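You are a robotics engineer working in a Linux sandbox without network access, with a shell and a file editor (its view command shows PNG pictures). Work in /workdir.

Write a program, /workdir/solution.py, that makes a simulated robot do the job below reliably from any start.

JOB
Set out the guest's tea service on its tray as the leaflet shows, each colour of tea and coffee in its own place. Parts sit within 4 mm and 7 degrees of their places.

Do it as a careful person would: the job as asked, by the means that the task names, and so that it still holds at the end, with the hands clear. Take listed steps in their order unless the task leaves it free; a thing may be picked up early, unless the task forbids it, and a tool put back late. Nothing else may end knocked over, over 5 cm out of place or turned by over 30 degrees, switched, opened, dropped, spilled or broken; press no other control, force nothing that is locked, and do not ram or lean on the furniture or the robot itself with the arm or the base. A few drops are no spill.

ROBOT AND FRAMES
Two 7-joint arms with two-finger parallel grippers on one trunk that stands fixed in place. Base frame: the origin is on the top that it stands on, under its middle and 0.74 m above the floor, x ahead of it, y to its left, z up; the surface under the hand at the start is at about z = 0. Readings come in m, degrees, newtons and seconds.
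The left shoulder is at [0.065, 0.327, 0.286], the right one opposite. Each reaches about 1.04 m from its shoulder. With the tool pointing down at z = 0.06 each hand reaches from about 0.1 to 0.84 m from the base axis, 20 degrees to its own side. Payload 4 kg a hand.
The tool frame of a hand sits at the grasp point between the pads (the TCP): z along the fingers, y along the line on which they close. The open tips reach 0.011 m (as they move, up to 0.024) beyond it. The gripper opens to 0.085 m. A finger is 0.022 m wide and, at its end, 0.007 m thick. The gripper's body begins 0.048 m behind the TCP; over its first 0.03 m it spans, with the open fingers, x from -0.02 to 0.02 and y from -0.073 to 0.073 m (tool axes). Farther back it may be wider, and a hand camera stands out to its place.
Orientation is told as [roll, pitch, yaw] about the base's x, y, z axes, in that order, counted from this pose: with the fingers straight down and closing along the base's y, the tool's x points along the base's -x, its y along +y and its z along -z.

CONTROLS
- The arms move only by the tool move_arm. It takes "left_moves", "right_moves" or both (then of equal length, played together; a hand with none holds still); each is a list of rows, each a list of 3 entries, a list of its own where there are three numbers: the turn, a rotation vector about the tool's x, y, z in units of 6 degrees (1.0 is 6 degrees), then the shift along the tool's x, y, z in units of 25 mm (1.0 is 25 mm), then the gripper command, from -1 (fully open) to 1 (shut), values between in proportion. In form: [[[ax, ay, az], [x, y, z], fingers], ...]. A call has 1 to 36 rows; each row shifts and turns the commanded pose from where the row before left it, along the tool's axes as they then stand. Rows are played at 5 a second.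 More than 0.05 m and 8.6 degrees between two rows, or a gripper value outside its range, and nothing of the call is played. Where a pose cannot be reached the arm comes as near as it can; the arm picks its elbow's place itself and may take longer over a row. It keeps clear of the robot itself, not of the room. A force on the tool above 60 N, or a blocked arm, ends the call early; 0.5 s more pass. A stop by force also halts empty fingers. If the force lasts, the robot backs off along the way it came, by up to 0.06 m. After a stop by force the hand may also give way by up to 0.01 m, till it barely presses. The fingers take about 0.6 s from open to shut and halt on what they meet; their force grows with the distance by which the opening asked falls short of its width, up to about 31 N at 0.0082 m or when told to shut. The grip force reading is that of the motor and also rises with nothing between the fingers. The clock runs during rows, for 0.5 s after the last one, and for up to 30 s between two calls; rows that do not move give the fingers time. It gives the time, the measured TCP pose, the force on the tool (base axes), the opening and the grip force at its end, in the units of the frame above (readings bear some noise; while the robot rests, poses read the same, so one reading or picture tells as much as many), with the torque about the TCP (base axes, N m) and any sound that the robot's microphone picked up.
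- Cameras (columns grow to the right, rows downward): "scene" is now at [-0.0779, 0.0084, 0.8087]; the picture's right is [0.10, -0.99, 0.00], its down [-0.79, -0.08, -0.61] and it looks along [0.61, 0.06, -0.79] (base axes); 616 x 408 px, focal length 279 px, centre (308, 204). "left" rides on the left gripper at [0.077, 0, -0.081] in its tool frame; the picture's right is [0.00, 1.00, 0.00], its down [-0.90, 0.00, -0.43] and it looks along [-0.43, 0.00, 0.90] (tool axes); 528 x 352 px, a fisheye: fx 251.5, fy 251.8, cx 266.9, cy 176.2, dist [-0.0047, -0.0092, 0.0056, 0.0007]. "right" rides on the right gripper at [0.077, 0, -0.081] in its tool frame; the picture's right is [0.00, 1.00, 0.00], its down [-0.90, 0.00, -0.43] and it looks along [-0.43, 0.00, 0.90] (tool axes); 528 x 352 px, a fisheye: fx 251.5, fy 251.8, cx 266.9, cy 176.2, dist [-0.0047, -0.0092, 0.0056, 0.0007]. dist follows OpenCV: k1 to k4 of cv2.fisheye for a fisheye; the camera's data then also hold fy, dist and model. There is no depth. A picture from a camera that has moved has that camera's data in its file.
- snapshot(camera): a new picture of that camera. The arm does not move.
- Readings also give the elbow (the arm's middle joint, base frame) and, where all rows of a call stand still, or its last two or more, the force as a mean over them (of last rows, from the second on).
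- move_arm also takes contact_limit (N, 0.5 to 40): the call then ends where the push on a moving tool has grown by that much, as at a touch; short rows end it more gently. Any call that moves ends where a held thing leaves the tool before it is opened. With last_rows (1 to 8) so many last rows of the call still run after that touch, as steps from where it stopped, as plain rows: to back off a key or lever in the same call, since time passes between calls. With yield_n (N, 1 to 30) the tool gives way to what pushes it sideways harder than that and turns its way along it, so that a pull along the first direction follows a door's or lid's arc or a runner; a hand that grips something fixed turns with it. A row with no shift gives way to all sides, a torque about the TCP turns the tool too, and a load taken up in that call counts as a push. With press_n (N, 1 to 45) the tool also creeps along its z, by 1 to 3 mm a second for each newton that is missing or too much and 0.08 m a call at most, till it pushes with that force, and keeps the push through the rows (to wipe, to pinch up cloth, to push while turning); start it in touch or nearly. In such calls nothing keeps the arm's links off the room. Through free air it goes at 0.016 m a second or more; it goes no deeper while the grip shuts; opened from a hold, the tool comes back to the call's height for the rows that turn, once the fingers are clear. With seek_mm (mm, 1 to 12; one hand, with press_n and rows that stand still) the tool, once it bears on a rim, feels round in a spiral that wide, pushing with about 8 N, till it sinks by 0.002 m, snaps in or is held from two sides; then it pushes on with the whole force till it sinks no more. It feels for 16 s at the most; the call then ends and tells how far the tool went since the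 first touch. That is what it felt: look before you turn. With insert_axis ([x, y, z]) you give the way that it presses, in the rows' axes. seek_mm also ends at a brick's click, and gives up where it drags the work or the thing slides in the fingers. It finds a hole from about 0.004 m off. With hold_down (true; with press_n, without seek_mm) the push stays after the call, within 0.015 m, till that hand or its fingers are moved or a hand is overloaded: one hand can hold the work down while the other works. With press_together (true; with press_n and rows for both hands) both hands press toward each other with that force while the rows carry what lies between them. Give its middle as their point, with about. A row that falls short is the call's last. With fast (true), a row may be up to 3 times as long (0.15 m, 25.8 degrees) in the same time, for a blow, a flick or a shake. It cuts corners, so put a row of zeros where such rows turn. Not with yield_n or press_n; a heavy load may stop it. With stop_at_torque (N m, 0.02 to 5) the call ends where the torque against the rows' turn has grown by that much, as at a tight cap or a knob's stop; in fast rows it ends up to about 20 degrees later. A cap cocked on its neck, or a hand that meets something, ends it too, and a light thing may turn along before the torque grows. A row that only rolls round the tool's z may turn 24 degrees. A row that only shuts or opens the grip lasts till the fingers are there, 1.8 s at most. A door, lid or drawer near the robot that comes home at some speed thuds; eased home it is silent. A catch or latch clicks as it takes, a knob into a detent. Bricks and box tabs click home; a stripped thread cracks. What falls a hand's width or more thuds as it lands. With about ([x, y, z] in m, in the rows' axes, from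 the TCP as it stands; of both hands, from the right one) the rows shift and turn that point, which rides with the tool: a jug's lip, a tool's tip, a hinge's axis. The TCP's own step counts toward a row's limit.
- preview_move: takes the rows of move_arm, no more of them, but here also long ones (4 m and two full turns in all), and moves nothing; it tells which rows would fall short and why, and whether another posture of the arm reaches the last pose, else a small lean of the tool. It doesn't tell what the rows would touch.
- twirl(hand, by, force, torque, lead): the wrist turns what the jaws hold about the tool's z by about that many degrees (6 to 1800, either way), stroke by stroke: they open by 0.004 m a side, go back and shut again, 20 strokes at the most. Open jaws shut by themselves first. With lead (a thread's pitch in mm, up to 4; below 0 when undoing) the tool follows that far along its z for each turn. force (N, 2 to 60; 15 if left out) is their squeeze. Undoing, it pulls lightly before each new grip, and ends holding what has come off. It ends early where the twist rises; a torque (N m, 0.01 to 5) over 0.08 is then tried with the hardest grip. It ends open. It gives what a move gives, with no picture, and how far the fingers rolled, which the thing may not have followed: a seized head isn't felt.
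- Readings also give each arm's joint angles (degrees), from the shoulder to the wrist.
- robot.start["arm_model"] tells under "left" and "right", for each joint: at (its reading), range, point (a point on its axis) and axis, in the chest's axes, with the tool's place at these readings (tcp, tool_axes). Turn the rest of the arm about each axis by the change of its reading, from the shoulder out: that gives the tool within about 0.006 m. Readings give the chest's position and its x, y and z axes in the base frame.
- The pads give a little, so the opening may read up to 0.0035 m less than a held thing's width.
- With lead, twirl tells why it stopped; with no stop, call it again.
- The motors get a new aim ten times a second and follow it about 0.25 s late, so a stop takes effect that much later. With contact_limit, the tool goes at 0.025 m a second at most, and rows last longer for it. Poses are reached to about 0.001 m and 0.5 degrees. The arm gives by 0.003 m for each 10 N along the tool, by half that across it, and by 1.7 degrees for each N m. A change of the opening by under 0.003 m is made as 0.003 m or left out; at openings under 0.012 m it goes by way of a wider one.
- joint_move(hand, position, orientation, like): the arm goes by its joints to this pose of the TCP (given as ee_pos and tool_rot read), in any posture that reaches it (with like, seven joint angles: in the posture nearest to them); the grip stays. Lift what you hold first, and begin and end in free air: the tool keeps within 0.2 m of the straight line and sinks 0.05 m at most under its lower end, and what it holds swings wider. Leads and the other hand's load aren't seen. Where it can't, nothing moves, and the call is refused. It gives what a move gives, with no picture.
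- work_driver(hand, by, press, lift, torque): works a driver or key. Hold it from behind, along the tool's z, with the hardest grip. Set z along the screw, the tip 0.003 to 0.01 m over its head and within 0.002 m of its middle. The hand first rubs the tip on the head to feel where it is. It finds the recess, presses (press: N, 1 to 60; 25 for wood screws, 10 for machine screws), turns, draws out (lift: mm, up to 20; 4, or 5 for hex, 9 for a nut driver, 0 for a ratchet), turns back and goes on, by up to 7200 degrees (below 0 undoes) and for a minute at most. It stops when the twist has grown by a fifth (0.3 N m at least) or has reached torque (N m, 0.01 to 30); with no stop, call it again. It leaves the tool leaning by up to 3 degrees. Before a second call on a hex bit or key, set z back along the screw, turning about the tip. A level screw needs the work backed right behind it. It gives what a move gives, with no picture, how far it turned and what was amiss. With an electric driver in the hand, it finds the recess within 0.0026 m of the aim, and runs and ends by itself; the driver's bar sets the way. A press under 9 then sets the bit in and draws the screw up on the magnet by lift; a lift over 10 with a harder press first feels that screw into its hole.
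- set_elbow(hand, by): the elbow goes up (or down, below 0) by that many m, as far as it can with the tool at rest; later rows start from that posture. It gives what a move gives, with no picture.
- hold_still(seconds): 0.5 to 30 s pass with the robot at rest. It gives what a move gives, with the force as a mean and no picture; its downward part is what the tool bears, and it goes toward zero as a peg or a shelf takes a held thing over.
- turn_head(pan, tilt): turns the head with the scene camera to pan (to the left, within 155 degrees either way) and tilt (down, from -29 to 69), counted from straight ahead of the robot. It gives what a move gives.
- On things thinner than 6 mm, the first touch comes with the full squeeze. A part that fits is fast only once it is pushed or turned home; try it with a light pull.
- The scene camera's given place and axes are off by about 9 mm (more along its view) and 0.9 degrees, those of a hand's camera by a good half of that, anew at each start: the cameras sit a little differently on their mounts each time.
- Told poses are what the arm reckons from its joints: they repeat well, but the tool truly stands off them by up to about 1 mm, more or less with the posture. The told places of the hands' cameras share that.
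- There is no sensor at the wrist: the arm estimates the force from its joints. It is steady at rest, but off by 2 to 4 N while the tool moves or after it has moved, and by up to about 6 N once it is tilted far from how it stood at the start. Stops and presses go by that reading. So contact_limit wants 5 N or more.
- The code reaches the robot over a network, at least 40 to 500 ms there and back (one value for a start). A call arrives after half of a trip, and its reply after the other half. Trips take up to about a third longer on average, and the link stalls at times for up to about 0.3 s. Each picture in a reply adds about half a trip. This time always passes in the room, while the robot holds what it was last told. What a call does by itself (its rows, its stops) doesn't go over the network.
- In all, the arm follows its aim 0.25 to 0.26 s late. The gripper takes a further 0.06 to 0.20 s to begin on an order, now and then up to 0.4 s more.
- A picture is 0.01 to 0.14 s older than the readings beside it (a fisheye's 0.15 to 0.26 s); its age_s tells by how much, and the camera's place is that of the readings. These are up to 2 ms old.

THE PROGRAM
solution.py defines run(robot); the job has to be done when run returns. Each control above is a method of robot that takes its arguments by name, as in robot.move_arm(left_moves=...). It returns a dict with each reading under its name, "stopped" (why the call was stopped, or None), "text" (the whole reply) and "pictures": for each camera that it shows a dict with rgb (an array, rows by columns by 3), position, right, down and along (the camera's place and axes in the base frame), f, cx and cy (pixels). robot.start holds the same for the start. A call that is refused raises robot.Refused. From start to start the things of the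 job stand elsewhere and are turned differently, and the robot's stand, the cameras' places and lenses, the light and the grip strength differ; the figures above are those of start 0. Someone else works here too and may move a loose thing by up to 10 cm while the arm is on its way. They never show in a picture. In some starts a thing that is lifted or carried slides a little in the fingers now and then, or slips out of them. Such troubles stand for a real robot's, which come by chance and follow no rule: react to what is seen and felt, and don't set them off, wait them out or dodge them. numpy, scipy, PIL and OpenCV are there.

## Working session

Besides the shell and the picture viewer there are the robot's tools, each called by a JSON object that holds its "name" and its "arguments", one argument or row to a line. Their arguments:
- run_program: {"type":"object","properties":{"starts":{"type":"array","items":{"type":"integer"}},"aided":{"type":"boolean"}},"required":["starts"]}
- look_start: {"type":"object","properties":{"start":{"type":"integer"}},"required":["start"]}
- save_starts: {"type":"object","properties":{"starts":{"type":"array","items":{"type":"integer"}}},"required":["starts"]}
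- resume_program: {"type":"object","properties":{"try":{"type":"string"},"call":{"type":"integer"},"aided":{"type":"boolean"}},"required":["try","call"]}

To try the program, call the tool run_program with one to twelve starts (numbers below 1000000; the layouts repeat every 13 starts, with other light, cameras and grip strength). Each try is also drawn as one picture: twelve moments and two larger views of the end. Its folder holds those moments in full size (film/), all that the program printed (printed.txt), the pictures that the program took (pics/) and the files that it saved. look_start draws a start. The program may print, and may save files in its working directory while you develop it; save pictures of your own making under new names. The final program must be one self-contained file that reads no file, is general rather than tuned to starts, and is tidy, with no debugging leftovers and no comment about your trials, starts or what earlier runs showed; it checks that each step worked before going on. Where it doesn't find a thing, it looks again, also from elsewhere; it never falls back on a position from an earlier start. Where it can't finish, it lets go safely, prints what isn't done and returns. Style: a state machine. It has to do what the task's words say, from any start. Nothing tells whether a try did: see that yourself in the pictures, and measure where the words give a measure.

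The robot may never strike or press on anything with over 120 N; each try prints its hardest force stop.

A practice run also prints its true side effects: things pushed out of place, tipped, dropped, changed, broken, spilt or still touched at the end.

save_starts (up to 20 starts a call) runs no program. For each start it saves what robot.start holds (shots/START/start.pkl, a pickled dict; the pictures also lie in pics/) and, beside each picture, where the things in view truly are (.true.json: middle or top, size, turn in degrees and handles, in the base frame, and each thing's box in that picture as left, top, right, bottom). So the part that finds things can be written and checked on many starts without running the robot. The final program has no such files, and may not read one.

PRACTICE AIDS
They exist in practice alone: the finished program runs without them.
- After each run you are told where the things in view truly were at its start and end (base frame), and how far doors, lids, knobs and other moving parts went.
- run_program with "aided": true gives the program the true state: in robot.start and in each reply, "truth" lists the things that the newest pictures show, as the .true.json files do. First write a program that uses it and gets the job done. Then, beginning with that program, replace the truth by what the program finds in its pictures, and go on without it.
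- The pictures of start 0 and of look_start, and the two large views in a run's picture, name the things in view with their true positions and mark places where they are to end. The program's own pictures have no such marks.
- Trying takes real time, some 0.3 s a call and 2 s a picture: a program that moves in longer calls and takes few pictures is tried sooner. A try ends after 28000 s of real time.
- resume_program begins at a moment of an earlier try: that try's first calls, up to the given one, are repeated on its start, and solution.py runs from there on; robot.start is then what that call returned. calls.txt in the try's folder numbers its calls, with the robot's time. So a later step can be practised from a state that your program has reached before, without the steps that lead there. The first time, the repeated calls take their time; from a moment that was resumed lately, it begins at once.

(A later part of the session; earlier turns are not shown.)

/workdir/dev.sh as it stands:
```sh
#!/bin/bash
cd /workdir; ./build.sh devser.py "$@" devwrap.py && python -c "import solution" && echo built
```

```bash
cd /workdir && sed -n 1,290p src/h_job.py
```

```text
# --------------------------------------------------------------------------- the job

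LOOKOUTS = [(0.53, 0.25, 0), (0.53, -0.1, 0), (0.53, 0.55, 0), (0.53, -0.45, 0)]
SURVEY_SPOTS = [(-0.03, 0.28), (0.11, 0.34), (0.12, 0.0), (0.11, -0.37), (0.13, -0.5), (0.0, -0.27), (-0.17, -0.35)]
SURVEY_SIDES = (180, 130, 230, 100, 260, 180)
NUDGES = [(0, 0), (0.8, 0), (-0.7, 0), (0.3, 0.6), (0.3, -0.6), (1.6, 0), (-1.5, 0), (1.2, 0.7), (1.2, -0.7),
          (-0.8, 0.7), (-0.8, -0.7), (2.6, 0), (-2.6, 0)]
HEADROOM = 10 * MM
EASY = 8.0


class State(Enum):
    FIND_TRAY = auto()
    SURVEY = auto()
    SEARCH = auto()
    STUDY = auto()
    CHOOSE = auto()
    DETOUR = auto()
    APPROACH = auto()
    GRASP = auto()
    CARRY = auto()
    AIM = auto()
    FOLLOW_TRAY = auto()
    SEAT = auto()
    RELEASE = auto()
    VERIFY = auto()
    RECOVER = auto()
    INSPECT = auto()
    FINISH = auto()
    DONE = auto()


class Job:
    """The state machine: each state is the method of its name, and returns the state that follows."""

    def __init__(self, robot):
        self.rig = Rig(robot)
        self.arms = [Arm(self.rig, side) for side in ("right", "left")]
        self.arm = None             # the arm in use; the other one is parked
        self.tray = self.table = None
        self.loose = []             # the parts that are not yet in place
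        self.seated = {}            # the places that are filled, each with its part
        self.bystanders = []        # things that are no part of the job
        self.last_seen = []         # spots from which a part has gone
        self.subject = None         # the part that needs a closer look or a detour
        self.plan = None
        self.held = None            # the pose of the held part in the tool's frame
        self.target = None          # the tool's pose that seats it
        self.misses = 0             # how often it has not gone in
        self.tries = Counter()

    def run(self):
        state = State.FIND_TRAY
        while state is not State.DONE:
            try:
                state = getattr(self, state.name.lower())()
            except Exception as trouble:
                print(f"{state.name.lower()}: {trouble}")
                state = State.RECOVER if self.may_try("recover", 30) else State.FINISH

    # ---- what is known

    def may_try(self, what, most):
        self.tries[what] += 1
        return self.tries[what] <= most

    def things(self):
        return [*self.loose, *self.seated.values(), *self.bystanders]

    def shapes(self, but=None):
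        return [thing.shape for thing in self.things() if thing is not but]

    def around(self, point, but=None):
        """The shapes that may hide something at the point."""
        return [(solid, pose) for solid, pose in self.shapes(but) + self.table.holders
                if np.linalg.norm(pose(solid.middle) - point) < solid.reach + 0.11]

    def covers(self, thing):
        """The shapes that may hide the part."""
        return self.around(thing.middle, but=thing) + [(TRAY.walls, self.tray)] * self.table.on_tray(thing.middle)

    def obstacles(self, but=None):
        return Obstacles(self.table.shapes + self.shapes(but), self.table.clutter)

    def open_places(self):
        return [place for place in LEAFLET_STEPS if place not in self.seated]

    def goals(self, place):
        return [place.on(self.tray) @ turned for turned in place.kind.turns]

    def spots(self, thing):
        return free_spots(thing, self.table, self.shapes(but=thing))

    def missing(self):
        kinds = Counter(place.kind for place in self.open_places()) - Counter(thing.kind for thing in self.loose)
        return list(kinds.elements())

    def lose(self, thing, where=None):
        self.loose.remove(thing)
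        self.last_seen.append(thing.middle if where is None else where)

    def gone(self, thing, views):
        """Whether the views show that the part is no longer where it was."""
        others = self.covers(thing)
        if evidence(thing.kind, thing.pose, views, others)[2] < 0.6:
            return False
        fit = align(thing.kind.solid, thing.pose, views, (3, 3, 3, 0, 0, 0), (6, 3, 1.5), others)
        return merit(thing.kind, fit.pose, views, others) < 0.25

    def measure(self, thing, views, favour=0.06):
        """The part as the views show it near where it was, or None; in doubt, a part at its place sits in it."""
        if self.table.on_tray(thing.middle):
            self.refit_tray(thing.middle, views, self.shapes())
        others, place = self.covers(thing), self.open_places()[0]
        seen = settle(thing.kind, thing.pose, views, self.table, others, (8, 4, 2.5, 1.5, 1.5))
        if thing.kind is place.kind and np.linalg.norm((thing.pose.p - place.on(self.tray).p)[:2]) < 0.015:
            seen = max([seen, *seated(place, self.tray, views, others, favour)], key=lambda fit: fit.merit)
        return seen if seen.merit > 0.32 else None

    def find(self, views, near=None):
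        """Adds the missing parts that the views show; the next one may already sit in its place."""
        unmet = [kind for kind in BYSTANDERS if all(thing.kind is not kind for thing in self.bystanders)]
        for thing in detect(self.missing() + unmet, views, self.table, self.things(), near):
            (self.bystanders if thing.kind in BYSTANDERS else self.loose).append(thing)
            if thing.kind.thin and not thing.fallen and clearance(thing.pose.p[None], self.table.holders) > 0.01:
                self.table.holders.append((HOLDER, thing.pose))
        place = self.open_places()[0]
        if self.tries[place] and place.kind in self.missing():
            self.loose += seated(place, self.tray, views, self.around(place.on(self.tray).p) + [(TRAY.walls, self.tray)])

    def refit_tray(self, point, views, others):
        """Fits the tray to the views around a point; tells whether they show it there."""
        others = [(solid, pose) for solid, pose in others if np.linalg.norm(pose.p - self.tray.p) < 0.3]
        fit = align(TRAY, self.tray, views, (3, 3, 0, 0, 0, 0.1), (5, 3, 1.5, 1.5), others, pivot=point, focus=point)
        if fit.support > 0.3:
            self.move_tray(fit.pose)
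        return fit.support > 0.3

    def move_tray(self, pose):
        """Notes a new pose of the tray, and of everything that goes with it."""
        shift, self.tray = pose @ self.tray.inverse, pose
        if self.table:
            for thing in self.things():
                if self.table.on_tray(thing.middle):
                    thing.pose = shift @ thing.pose
            if self.plan and self.plan.place:
                self.plan.goal = shift @ self.plan.goal
            self.table.tray = pose

    # ---- moving the empty hand

    def use(self, arm):
        if self.arm not in (None, arm):
            self.travel(self.arm.home)
        self.arm = arm

    def travel(self, goal):
        """Rises until the swing to above goal is clear, swings there and comes down."""
        arm = self.arm
        obstacles = self.obstacles() if self.table else Obstacles([], None)
        for height in (0.2, 0.25, 0.3, 0.35, 0.4):
            if arm.pose.p[2] < height - 0.01:
                arm.go(arm.raised(arm.aimed, height), pace=0.04, rest=0)
            over = arm.raised(goal, height)
            sweep = arm.sweep(over)
            if sweep and all(obstacles.clear(hand(85), pose, 0.035) for pose in sweep):
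                arm.swing(over)
                if arm.off(goal) > 4 * MM:
                    arm.go(goal, pace=0.04, rest=2)
                return
        raise Trouble(f"there is no free way for the {arm.side} hand")

    def look_at(self, target, distance, sides):
        """Pictures of the target from each of the sides that the arm in use can reach."""
        views = []
        for side in sides:
            pose = viewpoint(self.arm, target, distance, side)
            if pose is not None and all(view.tool.apart(pose, [CAMERA]) > 0.015 for view in views):
                self.travel(pose)
                views.append(self.arm.look())
        return views

    def arm_for(self, point):
        return self.arms[int(point[1] > -0.02)]

    # ---- states: looking

    def find_tray(self):
        """Parks the arms, then looks for the tray from high up, from one lookout after the other."""
        for arm in self.arms:
            arm.go(arm.raised(arm.aimed, 0.36))
            arm.swing(arm.home)
        for spread, lookout in itertools.product((20, 180), np.array(LOOKOUTS)):
            self.use(self.arm_for(lookout))
            for view in self.look_at(lookout, 0.44, (180,)):
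                score, pose = seek_tray([view], level(*lookout), (0.16, 0.32), spread)
                fit = align(TRAY, pose, [view], (20, 20, 0, 0, 0, 5))
                if score > 0.42 and fit.support > 0.5:
                    self.tray = fit.pose
                    return State.SURVEY
        print("The tray was not found.")
        return State.FINISH

    def survey_with(self, arm, side):
        """Pictures of the tray, and pictures of the arm's half of the table."""
        self.use(arm)
        outward = (self.tray.p - arm.chain.shoulder) * [1, 1, 0]
        middle = self.tray.p - unit(outward) * np.clip(np.linalg.norm(outward) - 0.62, 0, 0.12)
        of_tray, around = self.look_at(middle + EZ * 0.01, 0.28, (90, 180, 270)), []
        for spot in SURVEY_SPOTS:
            if self.arm_for(self.tray([*spot, 0])) is arm:
                around += self.look_at(self.tray([*spot, 0]), 0.32, (side,))
        if self.arm_for(self.tray.p + EY * 0.1) is arm:
            around += self.look_at(self.tray([-0.1, 0, 0.1]), 0.3, (180,))
        return of_tray, around

    def calibrate_camera(self, arm, of_tray, around):
        """Finds how the arm's camera truly sits, and its colour cast; the first camera also fixes the tray's pose."""
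        known = any(other.calibrated for other in self.arms)
        tray = self.tray if known else seek_tray(of_tray, self.tray, (0.05, 0.05), 6)[1]
        mount, fit = calibrate(of_tray + around, arm.mount, tray, known)
        if fit.support > 0.7:
            arm.mount, arm.cast, arm.calibrated = mount, colour_cast(of_tray, fit.pose), True
            self.move_tray(fit.pose)
            for view in of_tray + around:
                view.cast = arm.cast

    def survey(self):
        """Looks over the whole table, each time from another side, and finds the parts that are not yet in place."""
        if not self.may_try("survey", len(SURVEY_SIDES)):
            return State.FINISH
        arms = sorted(self.arms, key=lambda arm: arm is self.arm_for(self.tray.p + EY * 0.1))
        pictures = [(arm, *self.survey_with(arm, SURVEY_SIDES[self.tries["survey"] - 1])) for arm in arms]
        views = []
        for arm, of_tray, around in reversed(pictures):
            if of_tray and not arm.calibrated:
                self.calibrate_camera(arm, of_tray, around)
            views += (of_tray + around) * arm.calibrated
        if len(views) < 5:
            raise Trouble("the hand cameras do not show the tray")
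        first = self.table is None
        if first:
            self.table = Table(self.tray, views)
        earlier, self.loose, self.last_seen = self.loose, [], []
        self.find(views)
        for thing in earlier:
            if (thing.kind in self.missing() and not any(overlap(thing, other) for other in self.things())
                    and not self.gone(thing, views)):
                self.loose.append(thing)
        self.table.map_clutter(views, self.things())
        return State.SURVEY if first and self.missing() else State.CHOOSE

    def search(self):
        """Looks again where something has gone from its spot."""
        spot = self.last_seen.pop() * [1, 1, 0]
        self.use(self.arm_for(spot))
        views = self.look_at(spot, 0.28, (110, 250, 180))
        for thing in list(self.loose):
            if np.linalg.norm((thing.middle - spot)[:2]) < 0.13 and self.gone(thing, views):
                self.loose.remove(thing)
        self.find(views, near=spot)
        return State.CHOOSE

    def study(self):
        """Measures an awkward part, and what stands around it, from all sides."""
        thing = self.subject
        self.use(self.arm_for(thing.middle))
        views = self.look_at(thing.middle, 0.22, (60, 120, 180, 240, 300))
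        if thing.kind.body:
            thing.pose = with_handle(thing.pose, views)
        for other in self.loose + self.bystanders:
            if other is not thing and clearance(thing.middle[None], [other.shape], 0.08) < 0.08:
                other.pose = (self.measure(other, views) or other).pose
        seen = self.measure(thing, views)
        if seen is None:
            self.lose(thing)
        else:
            thing.pose, thing.studied = seen.pose, True
        return State.CHOOSE

    def inspect(self):
        """Looks over the finished tray; what has left its place is sought and set in again."""
        self.use(self.arm_for(self.tray.p))
        views = self.look_at(self.tray.p, 0.28, (110, 250, 180))
        for place, thing in list(self.seated.items()):
            if place.kind not in (LOWER, UPPER) and self.gone(thing, views):
                del self.seated[place]
                self.last_seen.append(thing.middle)
```

```bash
cd /workdir && sed -n 290,545p src/h_job.py
```

```text
                self.last_seen.append(thing.middle)
        return State.CHOOSE if self.open_places() and self.may_try("inspect", 2) else State.FINISH

    # ---- states: planning

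    def cheapest(self, choices, limit=np.inf):
        """The best plan among the choices: each a part, its goals, their place and an extra cost."""
        best = None
        for thing, goals, place, extra in choices:
            arms = {arm: extra + 0.5 * (arm is not self.arm) for arm in self.arms if arm.calibrated}
            if goals:
                best = plan_move(thing, goals, place, arms, self.obstacles(but=thing), best.cost if best else limit) or best
        return best

    def choose(self):
        """Plans the leaflet's next step."""
        if not self.open_places():
            return State.INSPECT
        place = self.open_places()[0]
        for thing in self.loose:
            if place.holds(thing, self.tray):
                self.loose.remove(thing)
                self.seated[place] = thing
                return State.CHOOSE
        if self.last_seen:
            return State.SEARCH
        things = [thing for thing in self.loose if thing.kind is place.kind]
        if not things:
            return State.SURVEY
        if not self.may_try(place, 20):
            return State.FINISH
        things = [thing for thing in self.loose if self.table.on_tray(thing.middle) and (
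            thing.kind is place.kind or np.linalg.norm(thing.middle - place.on(self.tray).p) < 0.07)] or things
        self.plan = self.cheapest([(thing, self.goals(place), place, 0) for thing in things
                                   if thing.kind is place.kind and thing.upright], EASY)
        if self.plan:
            return State.APPROACH
        self.subject = min(things, key=lambda thing: (thing.kind is place.kind, self.tries[thing, "no way"], thing.pose.tilt))
        return State.DETOUR if self.subject.studied else State.STUDY

    def detour(self):
        """Plans for an awkward part: a harder move to its place, standing it on a free spot, or laying it anew."""
        thing, place = self.subject, self.open_places()[0]
        spots, again = self.spots(thing), 20 * self.tries[thing.kind, "set aside"]
        choices = [(thing, standing_on(spots, thing.kind), None, 0 if thing.fallen else 3 * thing.upright + again)]
        if thing.fallen:
            choices.append((thing, lying_on(spots, thing.kind), None, 7 + again))
        elif thing.kind is place.kind:
            choices.append((thing, self.goals(place), place, 0 if thing.upright else 8))
        self.plan = self.cheapest(choices)
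        if self.plan is None:
            thing.studied = False
            if self.may_try((thing, "no way"), 2):
                return State.CHOOSE
            print(f"No way was found to move the {thing.kind.name}.")
            return State.FINISH
        return State.APPROACH

    # ---- states: moving one part

    def approach(self):
        """Hovers over the part and measures it from two sides."""
        plan, arm, thing = self.plan, self.plan.arm, self.plan.thing
        self.use(arm)
        if arm.asked < FULL_OPEN:
            arm.open_to(FULL_OPEN)
        hovers = hover_route(arm, thing.pose @ plan.grip, self.obstacles())
        self.travel(hovers[0])
        views = [arm.look()]
        arm.go(hovers[1], rest=2)
        views.append(arm.look())
        for other in list(self.loose):
            if other is not thing and np.linalg.norm(other.middle - thing.middle) < 0.17 and self.gone(other, views):
                self.lose(other)
        seen = self.measure(thing, views)
        if seen is None:
            self.lose(thing)
        if self.last_seen:
            return State.CHOOSE
        moved = np.linalg.norm(seen.middle - thing.middle) > 7 * MM or angle_between(seen.pose.R[:, 2], thing.pose.R[:, 2]) > 8
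        thing.pose = seen.pose
        if moved or not stances_at(arm, [thing.pose], plan.grip, plan.hold, self.obstacles(but=thing), PICK_GAPS):
            return State.CHOOSE
        tool, height, arm.asked = thing.pose @ plan.grip, hovers[2].p[2], plan.taking * MM
        arm.go(arm.raised(way_out(tool, height), height), rest=0)
        arm.go(way_out(tool, tool.p[2] + 0.04), pace=0.02)
        return State.GRASP

    def grasp(self):
        """Comes down around the part, makes sure that it is still there, and closes the jaws."""
        plan, arm, thing = self.plan, self.arm, self.plan.thing
        hold, tool = plan.hold, thing.pose @ plan.grip
        if arm.feel(tool.p + EZ * 3 * MM * hold.feel, 4 * MM) < 2 * MM and not self.gone(thing, [arm.look()]):
            if hold.feel:
                thing.pose = thing.pose.shifted(EZ * (arm.feel(tool.p - EZ * 4 * MM, 0.8 * MM, TOUCH - 1) - 3 * MM))
                tool = thing.pose @ plan.grip
                arm.go(tool)
            if arm.close_on(hold.width * MM, hold.squeeze * MM):
                self.held = tool.shifted(tool.R @ (tool.inverse(arm.pose.p) * [1, 0, 1])).inverse @ thing.pose
                self.misses = 0
                return State.CARRY
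            arm.open_to(plan.taking * MM)
        arm.go(way_out(arm.aimed, tool.p[2] + LIFT))
        self.lose(thing)
        return State.CHOOSE

    def carry(self):
        """Lifts the part a little, rights it if it leans, and brings it over its goal on a low way."""
        plan, arm, solid = self.plan, self.arm, self.plan.thing.kind.solid
        loads, obstacles = [(hand(round(arm.opening / MM)), Pose()), (solid, self.held)], self.obstacles(but=plan.thing)
        lifted = arm.aimed.shifted(EZ * 0.012)
        guided = plan.thing.kind.thin or self.table.on_tray(lifted.p)
        arm.go(lifted if guided else roomiest(lifted, obstacles, loads), pace=0.006, rest=0)
        part = arm.aimed @ self.held
        righted = arm.aimed.turned(unit(np.cross(part.R[:, 2], EZ)) * np.radians(part.tilt), part(solid.middle))
        if 5 < part.tilt < 35 and all(obstacles.clear(load, righted @ held, 2 * MM) for load, held in loads):
            arm.go(righted, rest=0)
        over = plan.goal.shifted(EZ * (plan.entry + HEADROOM)) @ self.held.inverse
        arm.go(*carrying_route(arm, over, obstacles, loads), pace=0.015, rest=2)
        if abs(arm.joints[2]) > 15 and not links_clear(arm, arm.joints, obstacles):
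            arm.lift_elbow()
        return State.AIM

    def aim(self):
        """Finds the tool's pose that puts the held part at its goal, from a picture of both."""
        plan, arm, thing = self.plan, self.arm, self.plan.thing
        if not arm.holding:
            raise Trouble(f"the {thing.kind.name} has slipped out")
        view = arm.look()
        before, self.held = self.held, in_hand(thing, self.held, view, keen=self.misses == 1)
        slid = self.held.apart(before, thing.kind.solid.skin) > 5 * MM
        awkward = reach_cost(arm, plan.goal @ self.held.inverse, self.obstacles(but=thing))[0] == np.inf
        if (slid or awkward) and self.may_try((thing, "slid"), 5):
            return self.replan(plan.place)
        others = self.shapes(but=thing) + [(thing.kind.solid, arm.pose @ self.held)]
        if plan.place and not self.refit_tray(plan.goal.p, [view], others) and self.may_try((plan.place, "tray"), 1):
            return State.FOLLOW_TRAY
        across, (along_pads, across_pads) = unit(arm.aimed.R[:, 1] * [1, 1, 0]), NUDGES[self.misses]
        self.target = plan.goal.shifted((np.cross(across, EZ) * along_pads + across * across_pads) * MM) @ self.held.inverse
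        return State.SEAT

    def replan(self, place):
        """Plans anew for the part in the hand: to its place if the grip still allows that, else to a free spot."""
        plan, thing = self.plan, self.plan.thing
        obstacles, spots = self.obstacles(but=thing), self.spots(thing)
        if place:
            choices = [(self.goals(place), place)]
        else:
            choices = [([plan.goal], None)]
        choices.append(([thing.pose] if thing.kind.thin else standing_on(spots, thing.kind), None))
        choices.append(([thing.pose] + (lying_on(spots, thing.kind) if thing.kind.lying else []), None))
        for goals, place in choices:
            changed = plan_put(plan, self.held, goals, place, obstacles)
            if changed:
                self.plan = changed
                return State.CARRY
        raise Trouble(f"there is nowhere to put the {thing.kind.name}")

    def follow_tray(self):
        """Looks for the tray from higher up, since it does not show where it stood."""
        arm, thing = self.arm, self.plan.thing
        arm.go(arm.raised(arm.aimed, arm.pose.p[2] + 0.12), rest=2)
        view = arm.look()
        fit = align(TRAY, seek_tray([view], self.tray, (0.11, 0.11), 30)[1], [view], (8, 8, 0, 0, 0, 3),
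                    others=[(thing.kind.solid, arm.pose @ self.held)])
        if fit.support > 0.35 and fit.pose.apart(self.tray, TRAY.skin) > 4 * MM:
            self.move_tray(fit.pose)
        return self.replan(self.plan.place)

    def seat(self):
        """Lowers the part until it touches, and checks by the height that it has gone in."""
        plan, arm, target = self.plan, self.arm, self.target
        over = target.shifted(EZ * (plan.entry + HEADROOM))
        beyond = 0 if plan.drop > MM else 4 * MM
        arm.go(over, pace=0.01)
        if arm.feel(target.p + EZ * (plan.entry + 3 * MM), 1.2 * MM) < 1.5 * MM:
            arm.feel(target.p - EZ * beyond, 1.2 * MM, aside=(target.p - arm.pose.p) * [1, 1, 0])
        short = arm.pose.p[2] - max(target.p[2], min((plan.goal @ plan.grip).p[2], target.p[2] + 2.5 * MM))
        if 2.5 * MM < short < plan.leeway:
            arm.feel(arm.aimed.p - EZ * (short + beyond), 1.2 * MM, 2 * TOUCH)
        if short < plan.leeway or not arm.holding:
            return State.RELEASE
        arm.go(over, pace=0.008, rest=2)
        self.misses += 1
        if self.misses == len(NUDGES):
            raise Trouble(f"the {plan.thing.kind.name} does not go in")
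        return State.AIM

    def release(self):
        """Lets go and backs off."""
        plan, arm = self.plan, self.arm
        arm.open_to(plan.leaving * MM, rest=3)
        self.held = None
        self.tries[plan.thing.kind, "set aside"] = 0 if plan.place else self.tries[plan.thing.kind, "set aside"] + 1
        plan.thing.pose, plan.thing.studied = plan.goal.shifted(-EZ * plan.drop), False
        tool = arm.aimed
        arm.go(way_out(tool, tool.p[2] + 0.02), pace=0.008, rest=0)
        arm.go(way_out(tool, tool.p[2] + 0.055), rest=0)
        arm.open_to(FULL_OPEN, rest=3)
        return State.VERIFY

    def verify(self):
        """Checks in a picture that the part has come to stand where it should."""
        plan, thing = self.plan, self.plan.thing
        seen = self.measure(thing, [self.arm.look()], favour=0.2)
        if seen and (plan.place is None or plan.place.holds(seen, self.tray)):
            thing.pose = seen.pose
            return State.CHOOSE
        self.subject = thing
        return State.STUDY

    # ---- states: when something has gone wrong, and the end

    def let_go(self):
        """Sets down what the hand still holds right where it is, and backs off."""
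        arm = self.arm
        while arm.holding and arm.pose.p[2] > 0 and arm.feel(arm.aimed.p - EZ * 0.05, 2 * MM) < 2 * MM:
            pass
        self.lose(self.plan.thing, (arm.pose @ self.held).p)
        self.held = None
        arm.open_to(self.plan.taking * MM, rest=3)
        arm.go(arm.raised(arm.aimed, arm.pose.p[2] + LIFT), pace=0.015)

    def recover(self):
        """Puts back what is still in the hand; what has slipped out is sought where the hand stood."""
        if self.table is None:
            return State.FIND_TRAY if self.may_try("start", 3) else State.FINISH
        if self.held is None:
            return State.CHOOSE
        if self.arm.holding and self.may_try((self.plan.thing, "put back"), 2):
            self.plan, self.misses = replace(self.plan, goal=self.plan.thing.pose, place=None), 0
            return self.replan(None)
        self.let_go()
        return State.CHOOSE

    def finish(self):
        """Frees and parks the hands, and tells what is not done."""
        for place in self.open_places():
            print(f"Not done: the {place.kind.name} is not in its place.")
        try:
            if self.held is not None:
                self.let_go()
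            if self.arm is not None:
                self.travel(self.arm.home)
        except Trouble as trouble:
            print(f"finish: {trouble}")
        return State.DONE


def run(robot):
    Job(robot).run()
```

```bash
cd /workdir && ./dev.sh && cat t2.py && nproc && cat tr.sh t42.py t38.py lean.py
```

```text
built
from dev import *
from multiprocessing import Pool
ALL=[LOWER,UPPER,BREAKFAST,MINT,CAMOMILE,BERRY,MILK,MILK,TEAL,TEAL,GOLD,GOLD,WELCOME,WATER,WATER,PLATE,PLATE,COFFEE_CUP,COFFEE_CUP]
def job(d):
    cv2.setNumThreads(1)
    V,tray,T=survey(d); t0=time.time(); o=''
    tb=Table(tray,[v for v in V if v.tag!='cal']); t1=time.time()
    F=detect(ALL,V,tb,[]); w=list(ALL)
    for f in F: w.remove(f.kind)
    tb.map_clutter(V,F)
    o+=f"{d[-7:]} {t1-t0:.1f}+{time.time()-t1:.1f}s missing {[k.name for k in w]} mats {[(m.pieces[0].half[:2]*2).round(3).tolist() for m,p in tb.mats]}\n"
    R=[]
    for f in F:
        t=min(T,key=lambda t:np.linalg.norm(f.middle-t['centre'])); e=np.linalg.norm(f.middle-t['centre'])/MM
        R.append((f.kind.name,f.merit))
        if f.pose.tilt>0 or 3.5<e<20 or(e>=20 and f.kind not in(MILK,TEAL)) or (f.kind.fold and abs(wrap(f.pose.yaw-t['yaw'],360/f.kind.fold))>4): o+=f"    {f.kind.name} {f.middle.round(3)} tilt {f.pose.tilt:.0f} yaw {f.pose.yaw:.0f} m {f.merit:.2f}"+(f" | err {e:.1f} tilt {t['tilt']} yaw {t['yaw']}\n" if e<20 else "\n")
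    false=[(g.kind.name,g.merit) for g in [] if not any(overlap(g,f) for f in F)]
    M=np.full(tb.size+(3,),40,np.uint8); M[tb.top]=(150,190,210); M[tb.under(tb.mats,0)]=(200,150,100); M[tb.under([(TRAY,tray)],0)]=(40,60,100); M[tb.behind_leaflet]=230; M[tb.index(tb.clutter)]=(0,0,255)
    M[tb.under([f.shape for f in F],0)]=(0,160,0)
    pickle.dump([(ALL.index(f.kind),f.pose.p,f.pose.R) for f in F],open(d+'/found.pkl','wb'))
    return o,R,false,M[::-1,::-1].copy()
if __name__=='__main__':
    with Pool(2) as p: res=p.map(job,[SURV[int(i)] for i in sys.argv[1:]] or SURV,1)
    print(''.join(r[0] for r in res))
    for n in dict.fromkeys(k.name for k in ALL):
        a=np.array([x[1] for r in res for x in r[1] if x[0]==n]); b=sorted([x[1] for r in res for x in r[2] if x[0]==n])[-3:]
        if len(a): print(n.ljust(14),np.percentile(a,[0,10,50]).round(2),'false',np.array(b).round(2).tolist())
    mont([r[3] for r in res],3,'v/a.png')
2
#!/bin/bash
# tr.sh RUNNO : irregular lines of the traces
for d in /workdir/runs/$(printf %03d $1)_*; do echo "== ${d##*/}"; grep -v -E "(approach -> GRASP|grasp -> CARRY|carry -> AIM|aim -> SEAT|seat -> RELEASE|release -> VERIFY|verify -> CHOOSE|choose -> |find_tray -> SURVEY|finish -> DONE|inspect -> FINISH|recover -> CHOOSE)" $d/trace.txt | cut -c1-150; done
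from dev import *
D={}
for d in sorted(glob.glob('runs/'+sys.argv[1])):
    r=d[5:]; L=log(r)
    for (a,b,f,l) in spans(r,'seat'):
        if 'RELEASE' not in l: continue
        j=jobat(r,f); h=j.arm.side; pl=j.plan
        if not pl.place or pl.drop>MM: continue
        es=[e for e in L[a+1:b+1] if 'contact_limit' in e['kw']]
        s=[round((toolpose(e['st'],h).p[2]-j.target.p[2])/MM,1) for e in es]
        dz=((j.held@pl.grip).inverse.p@pl.grip.R[:,2]*0+((j.target@j.held).p[2]-(j.target@pl.grip.inverse).p[2]))/MM
        D.setdefault(pl.thing.kind.name,[]).append((s[0],s,r[9:],a,round(angle_between(j.target.R[:,2],-EZ)),round(float(dz),1),bool(es[0]['stopped'])))
    import dev; dev._LOGS.clear()
for k,v in D.items():
    x=np.array([e[0] for e in v]); print(k.ljust(14),len(v),np.percentile(x,[0,10,50,90]).round(1),[(e[1],'s'+e[2],e[3],f'lean{e[4]}',f'dz{e[5]}') for e in v if e[0]>1.6 or not e[6]])
# thin-part seat attempts: tool position at stop relative to TRUE tray
from dev import *
import re
TR={0:(.53,.065),1:(.53,.365),2:(.53,.315),4:(.53,.315),5:(.53,.315),6:(.53,.465),7:(.53,.465),8:(.524,.452),9:(.53,.465),10:(.53,.465),11:(.53,-.035),12:(.53,.365)}
for d in sorted(glob.glob('runs/02[23]_*')):
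    r=d[5:]; L=log(r); o={}
    for (a,b,f,l) in spans(r,'seat'):
        tag=L[a+1]['tag'].split(':')[1]
        if tag not in sys.argv[1:]: continue
        j=jobat(r,f); h=j.arm.side; pl=j.plan
        if not pl.place: continue
        e=[e for e in L[a+1:b+1] if 'contact_limit' in e['kw']][0]; P=toolpose(e['st'],h)@j.held
        off=(P.p-pl.place.on(j.tray).p)/MM
        o.setdefault(tag,[]).append(f"({off[0]:.1f},{off[1]:.1f},z{off[2]:.0f})")
    for k in o: print(r[4:],k[:5],' '.join(o[k]))
    import dev; dev._LOGS.clear()
# lean.py GLOB : contacts of the links, and least link clearances to the leaflet
from dev import *
import re
for d in sorted(glob.glob('runs/'+sys.argv[1])):
    try: L=load(d); S=states(d[5:]); j=jobat(d[5:],S[-1][2])
    except Exception as e: continue
    if j.table is None: continue
    rows=[]
    for e in L[1:]:
        t=e.get('text') or ''; m=re.search(r'the (\w+ [\w ]+) (leant|struck|hit|ramm)[^.]*?\d+ N',t)
        if e['call']=='snapshot': continue
        best=(1,)
        for a in j.arms:
            q=np.array(e['st'][a.side+'_joint angles']); pts=a.chain.forward(np.radians(q))[1]
            for nm,(x,y) in zip(('upper','fore','wrist'),((1,3),(3,5),(5,6))):
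                best=min(best,(clearance(np.linspace(pts[x],pts[y],30),[(LEAFLET,j.table.leaflet)],.2),nm,q.round().tolist()))
        rows.append((round(best[0]/MM),e['n'],best[1],best[2][:4],m.group(0) if m else ''))
    rows.sort(); print(d[5:],'least',rows[0][:4],'| free least',min(r[0] for r in rows if not r[4]),'|',[(r[0],r[1],r[4][-26:]) for r in rows if r[4]])
    import dev; dev._LOGS.clear()
```

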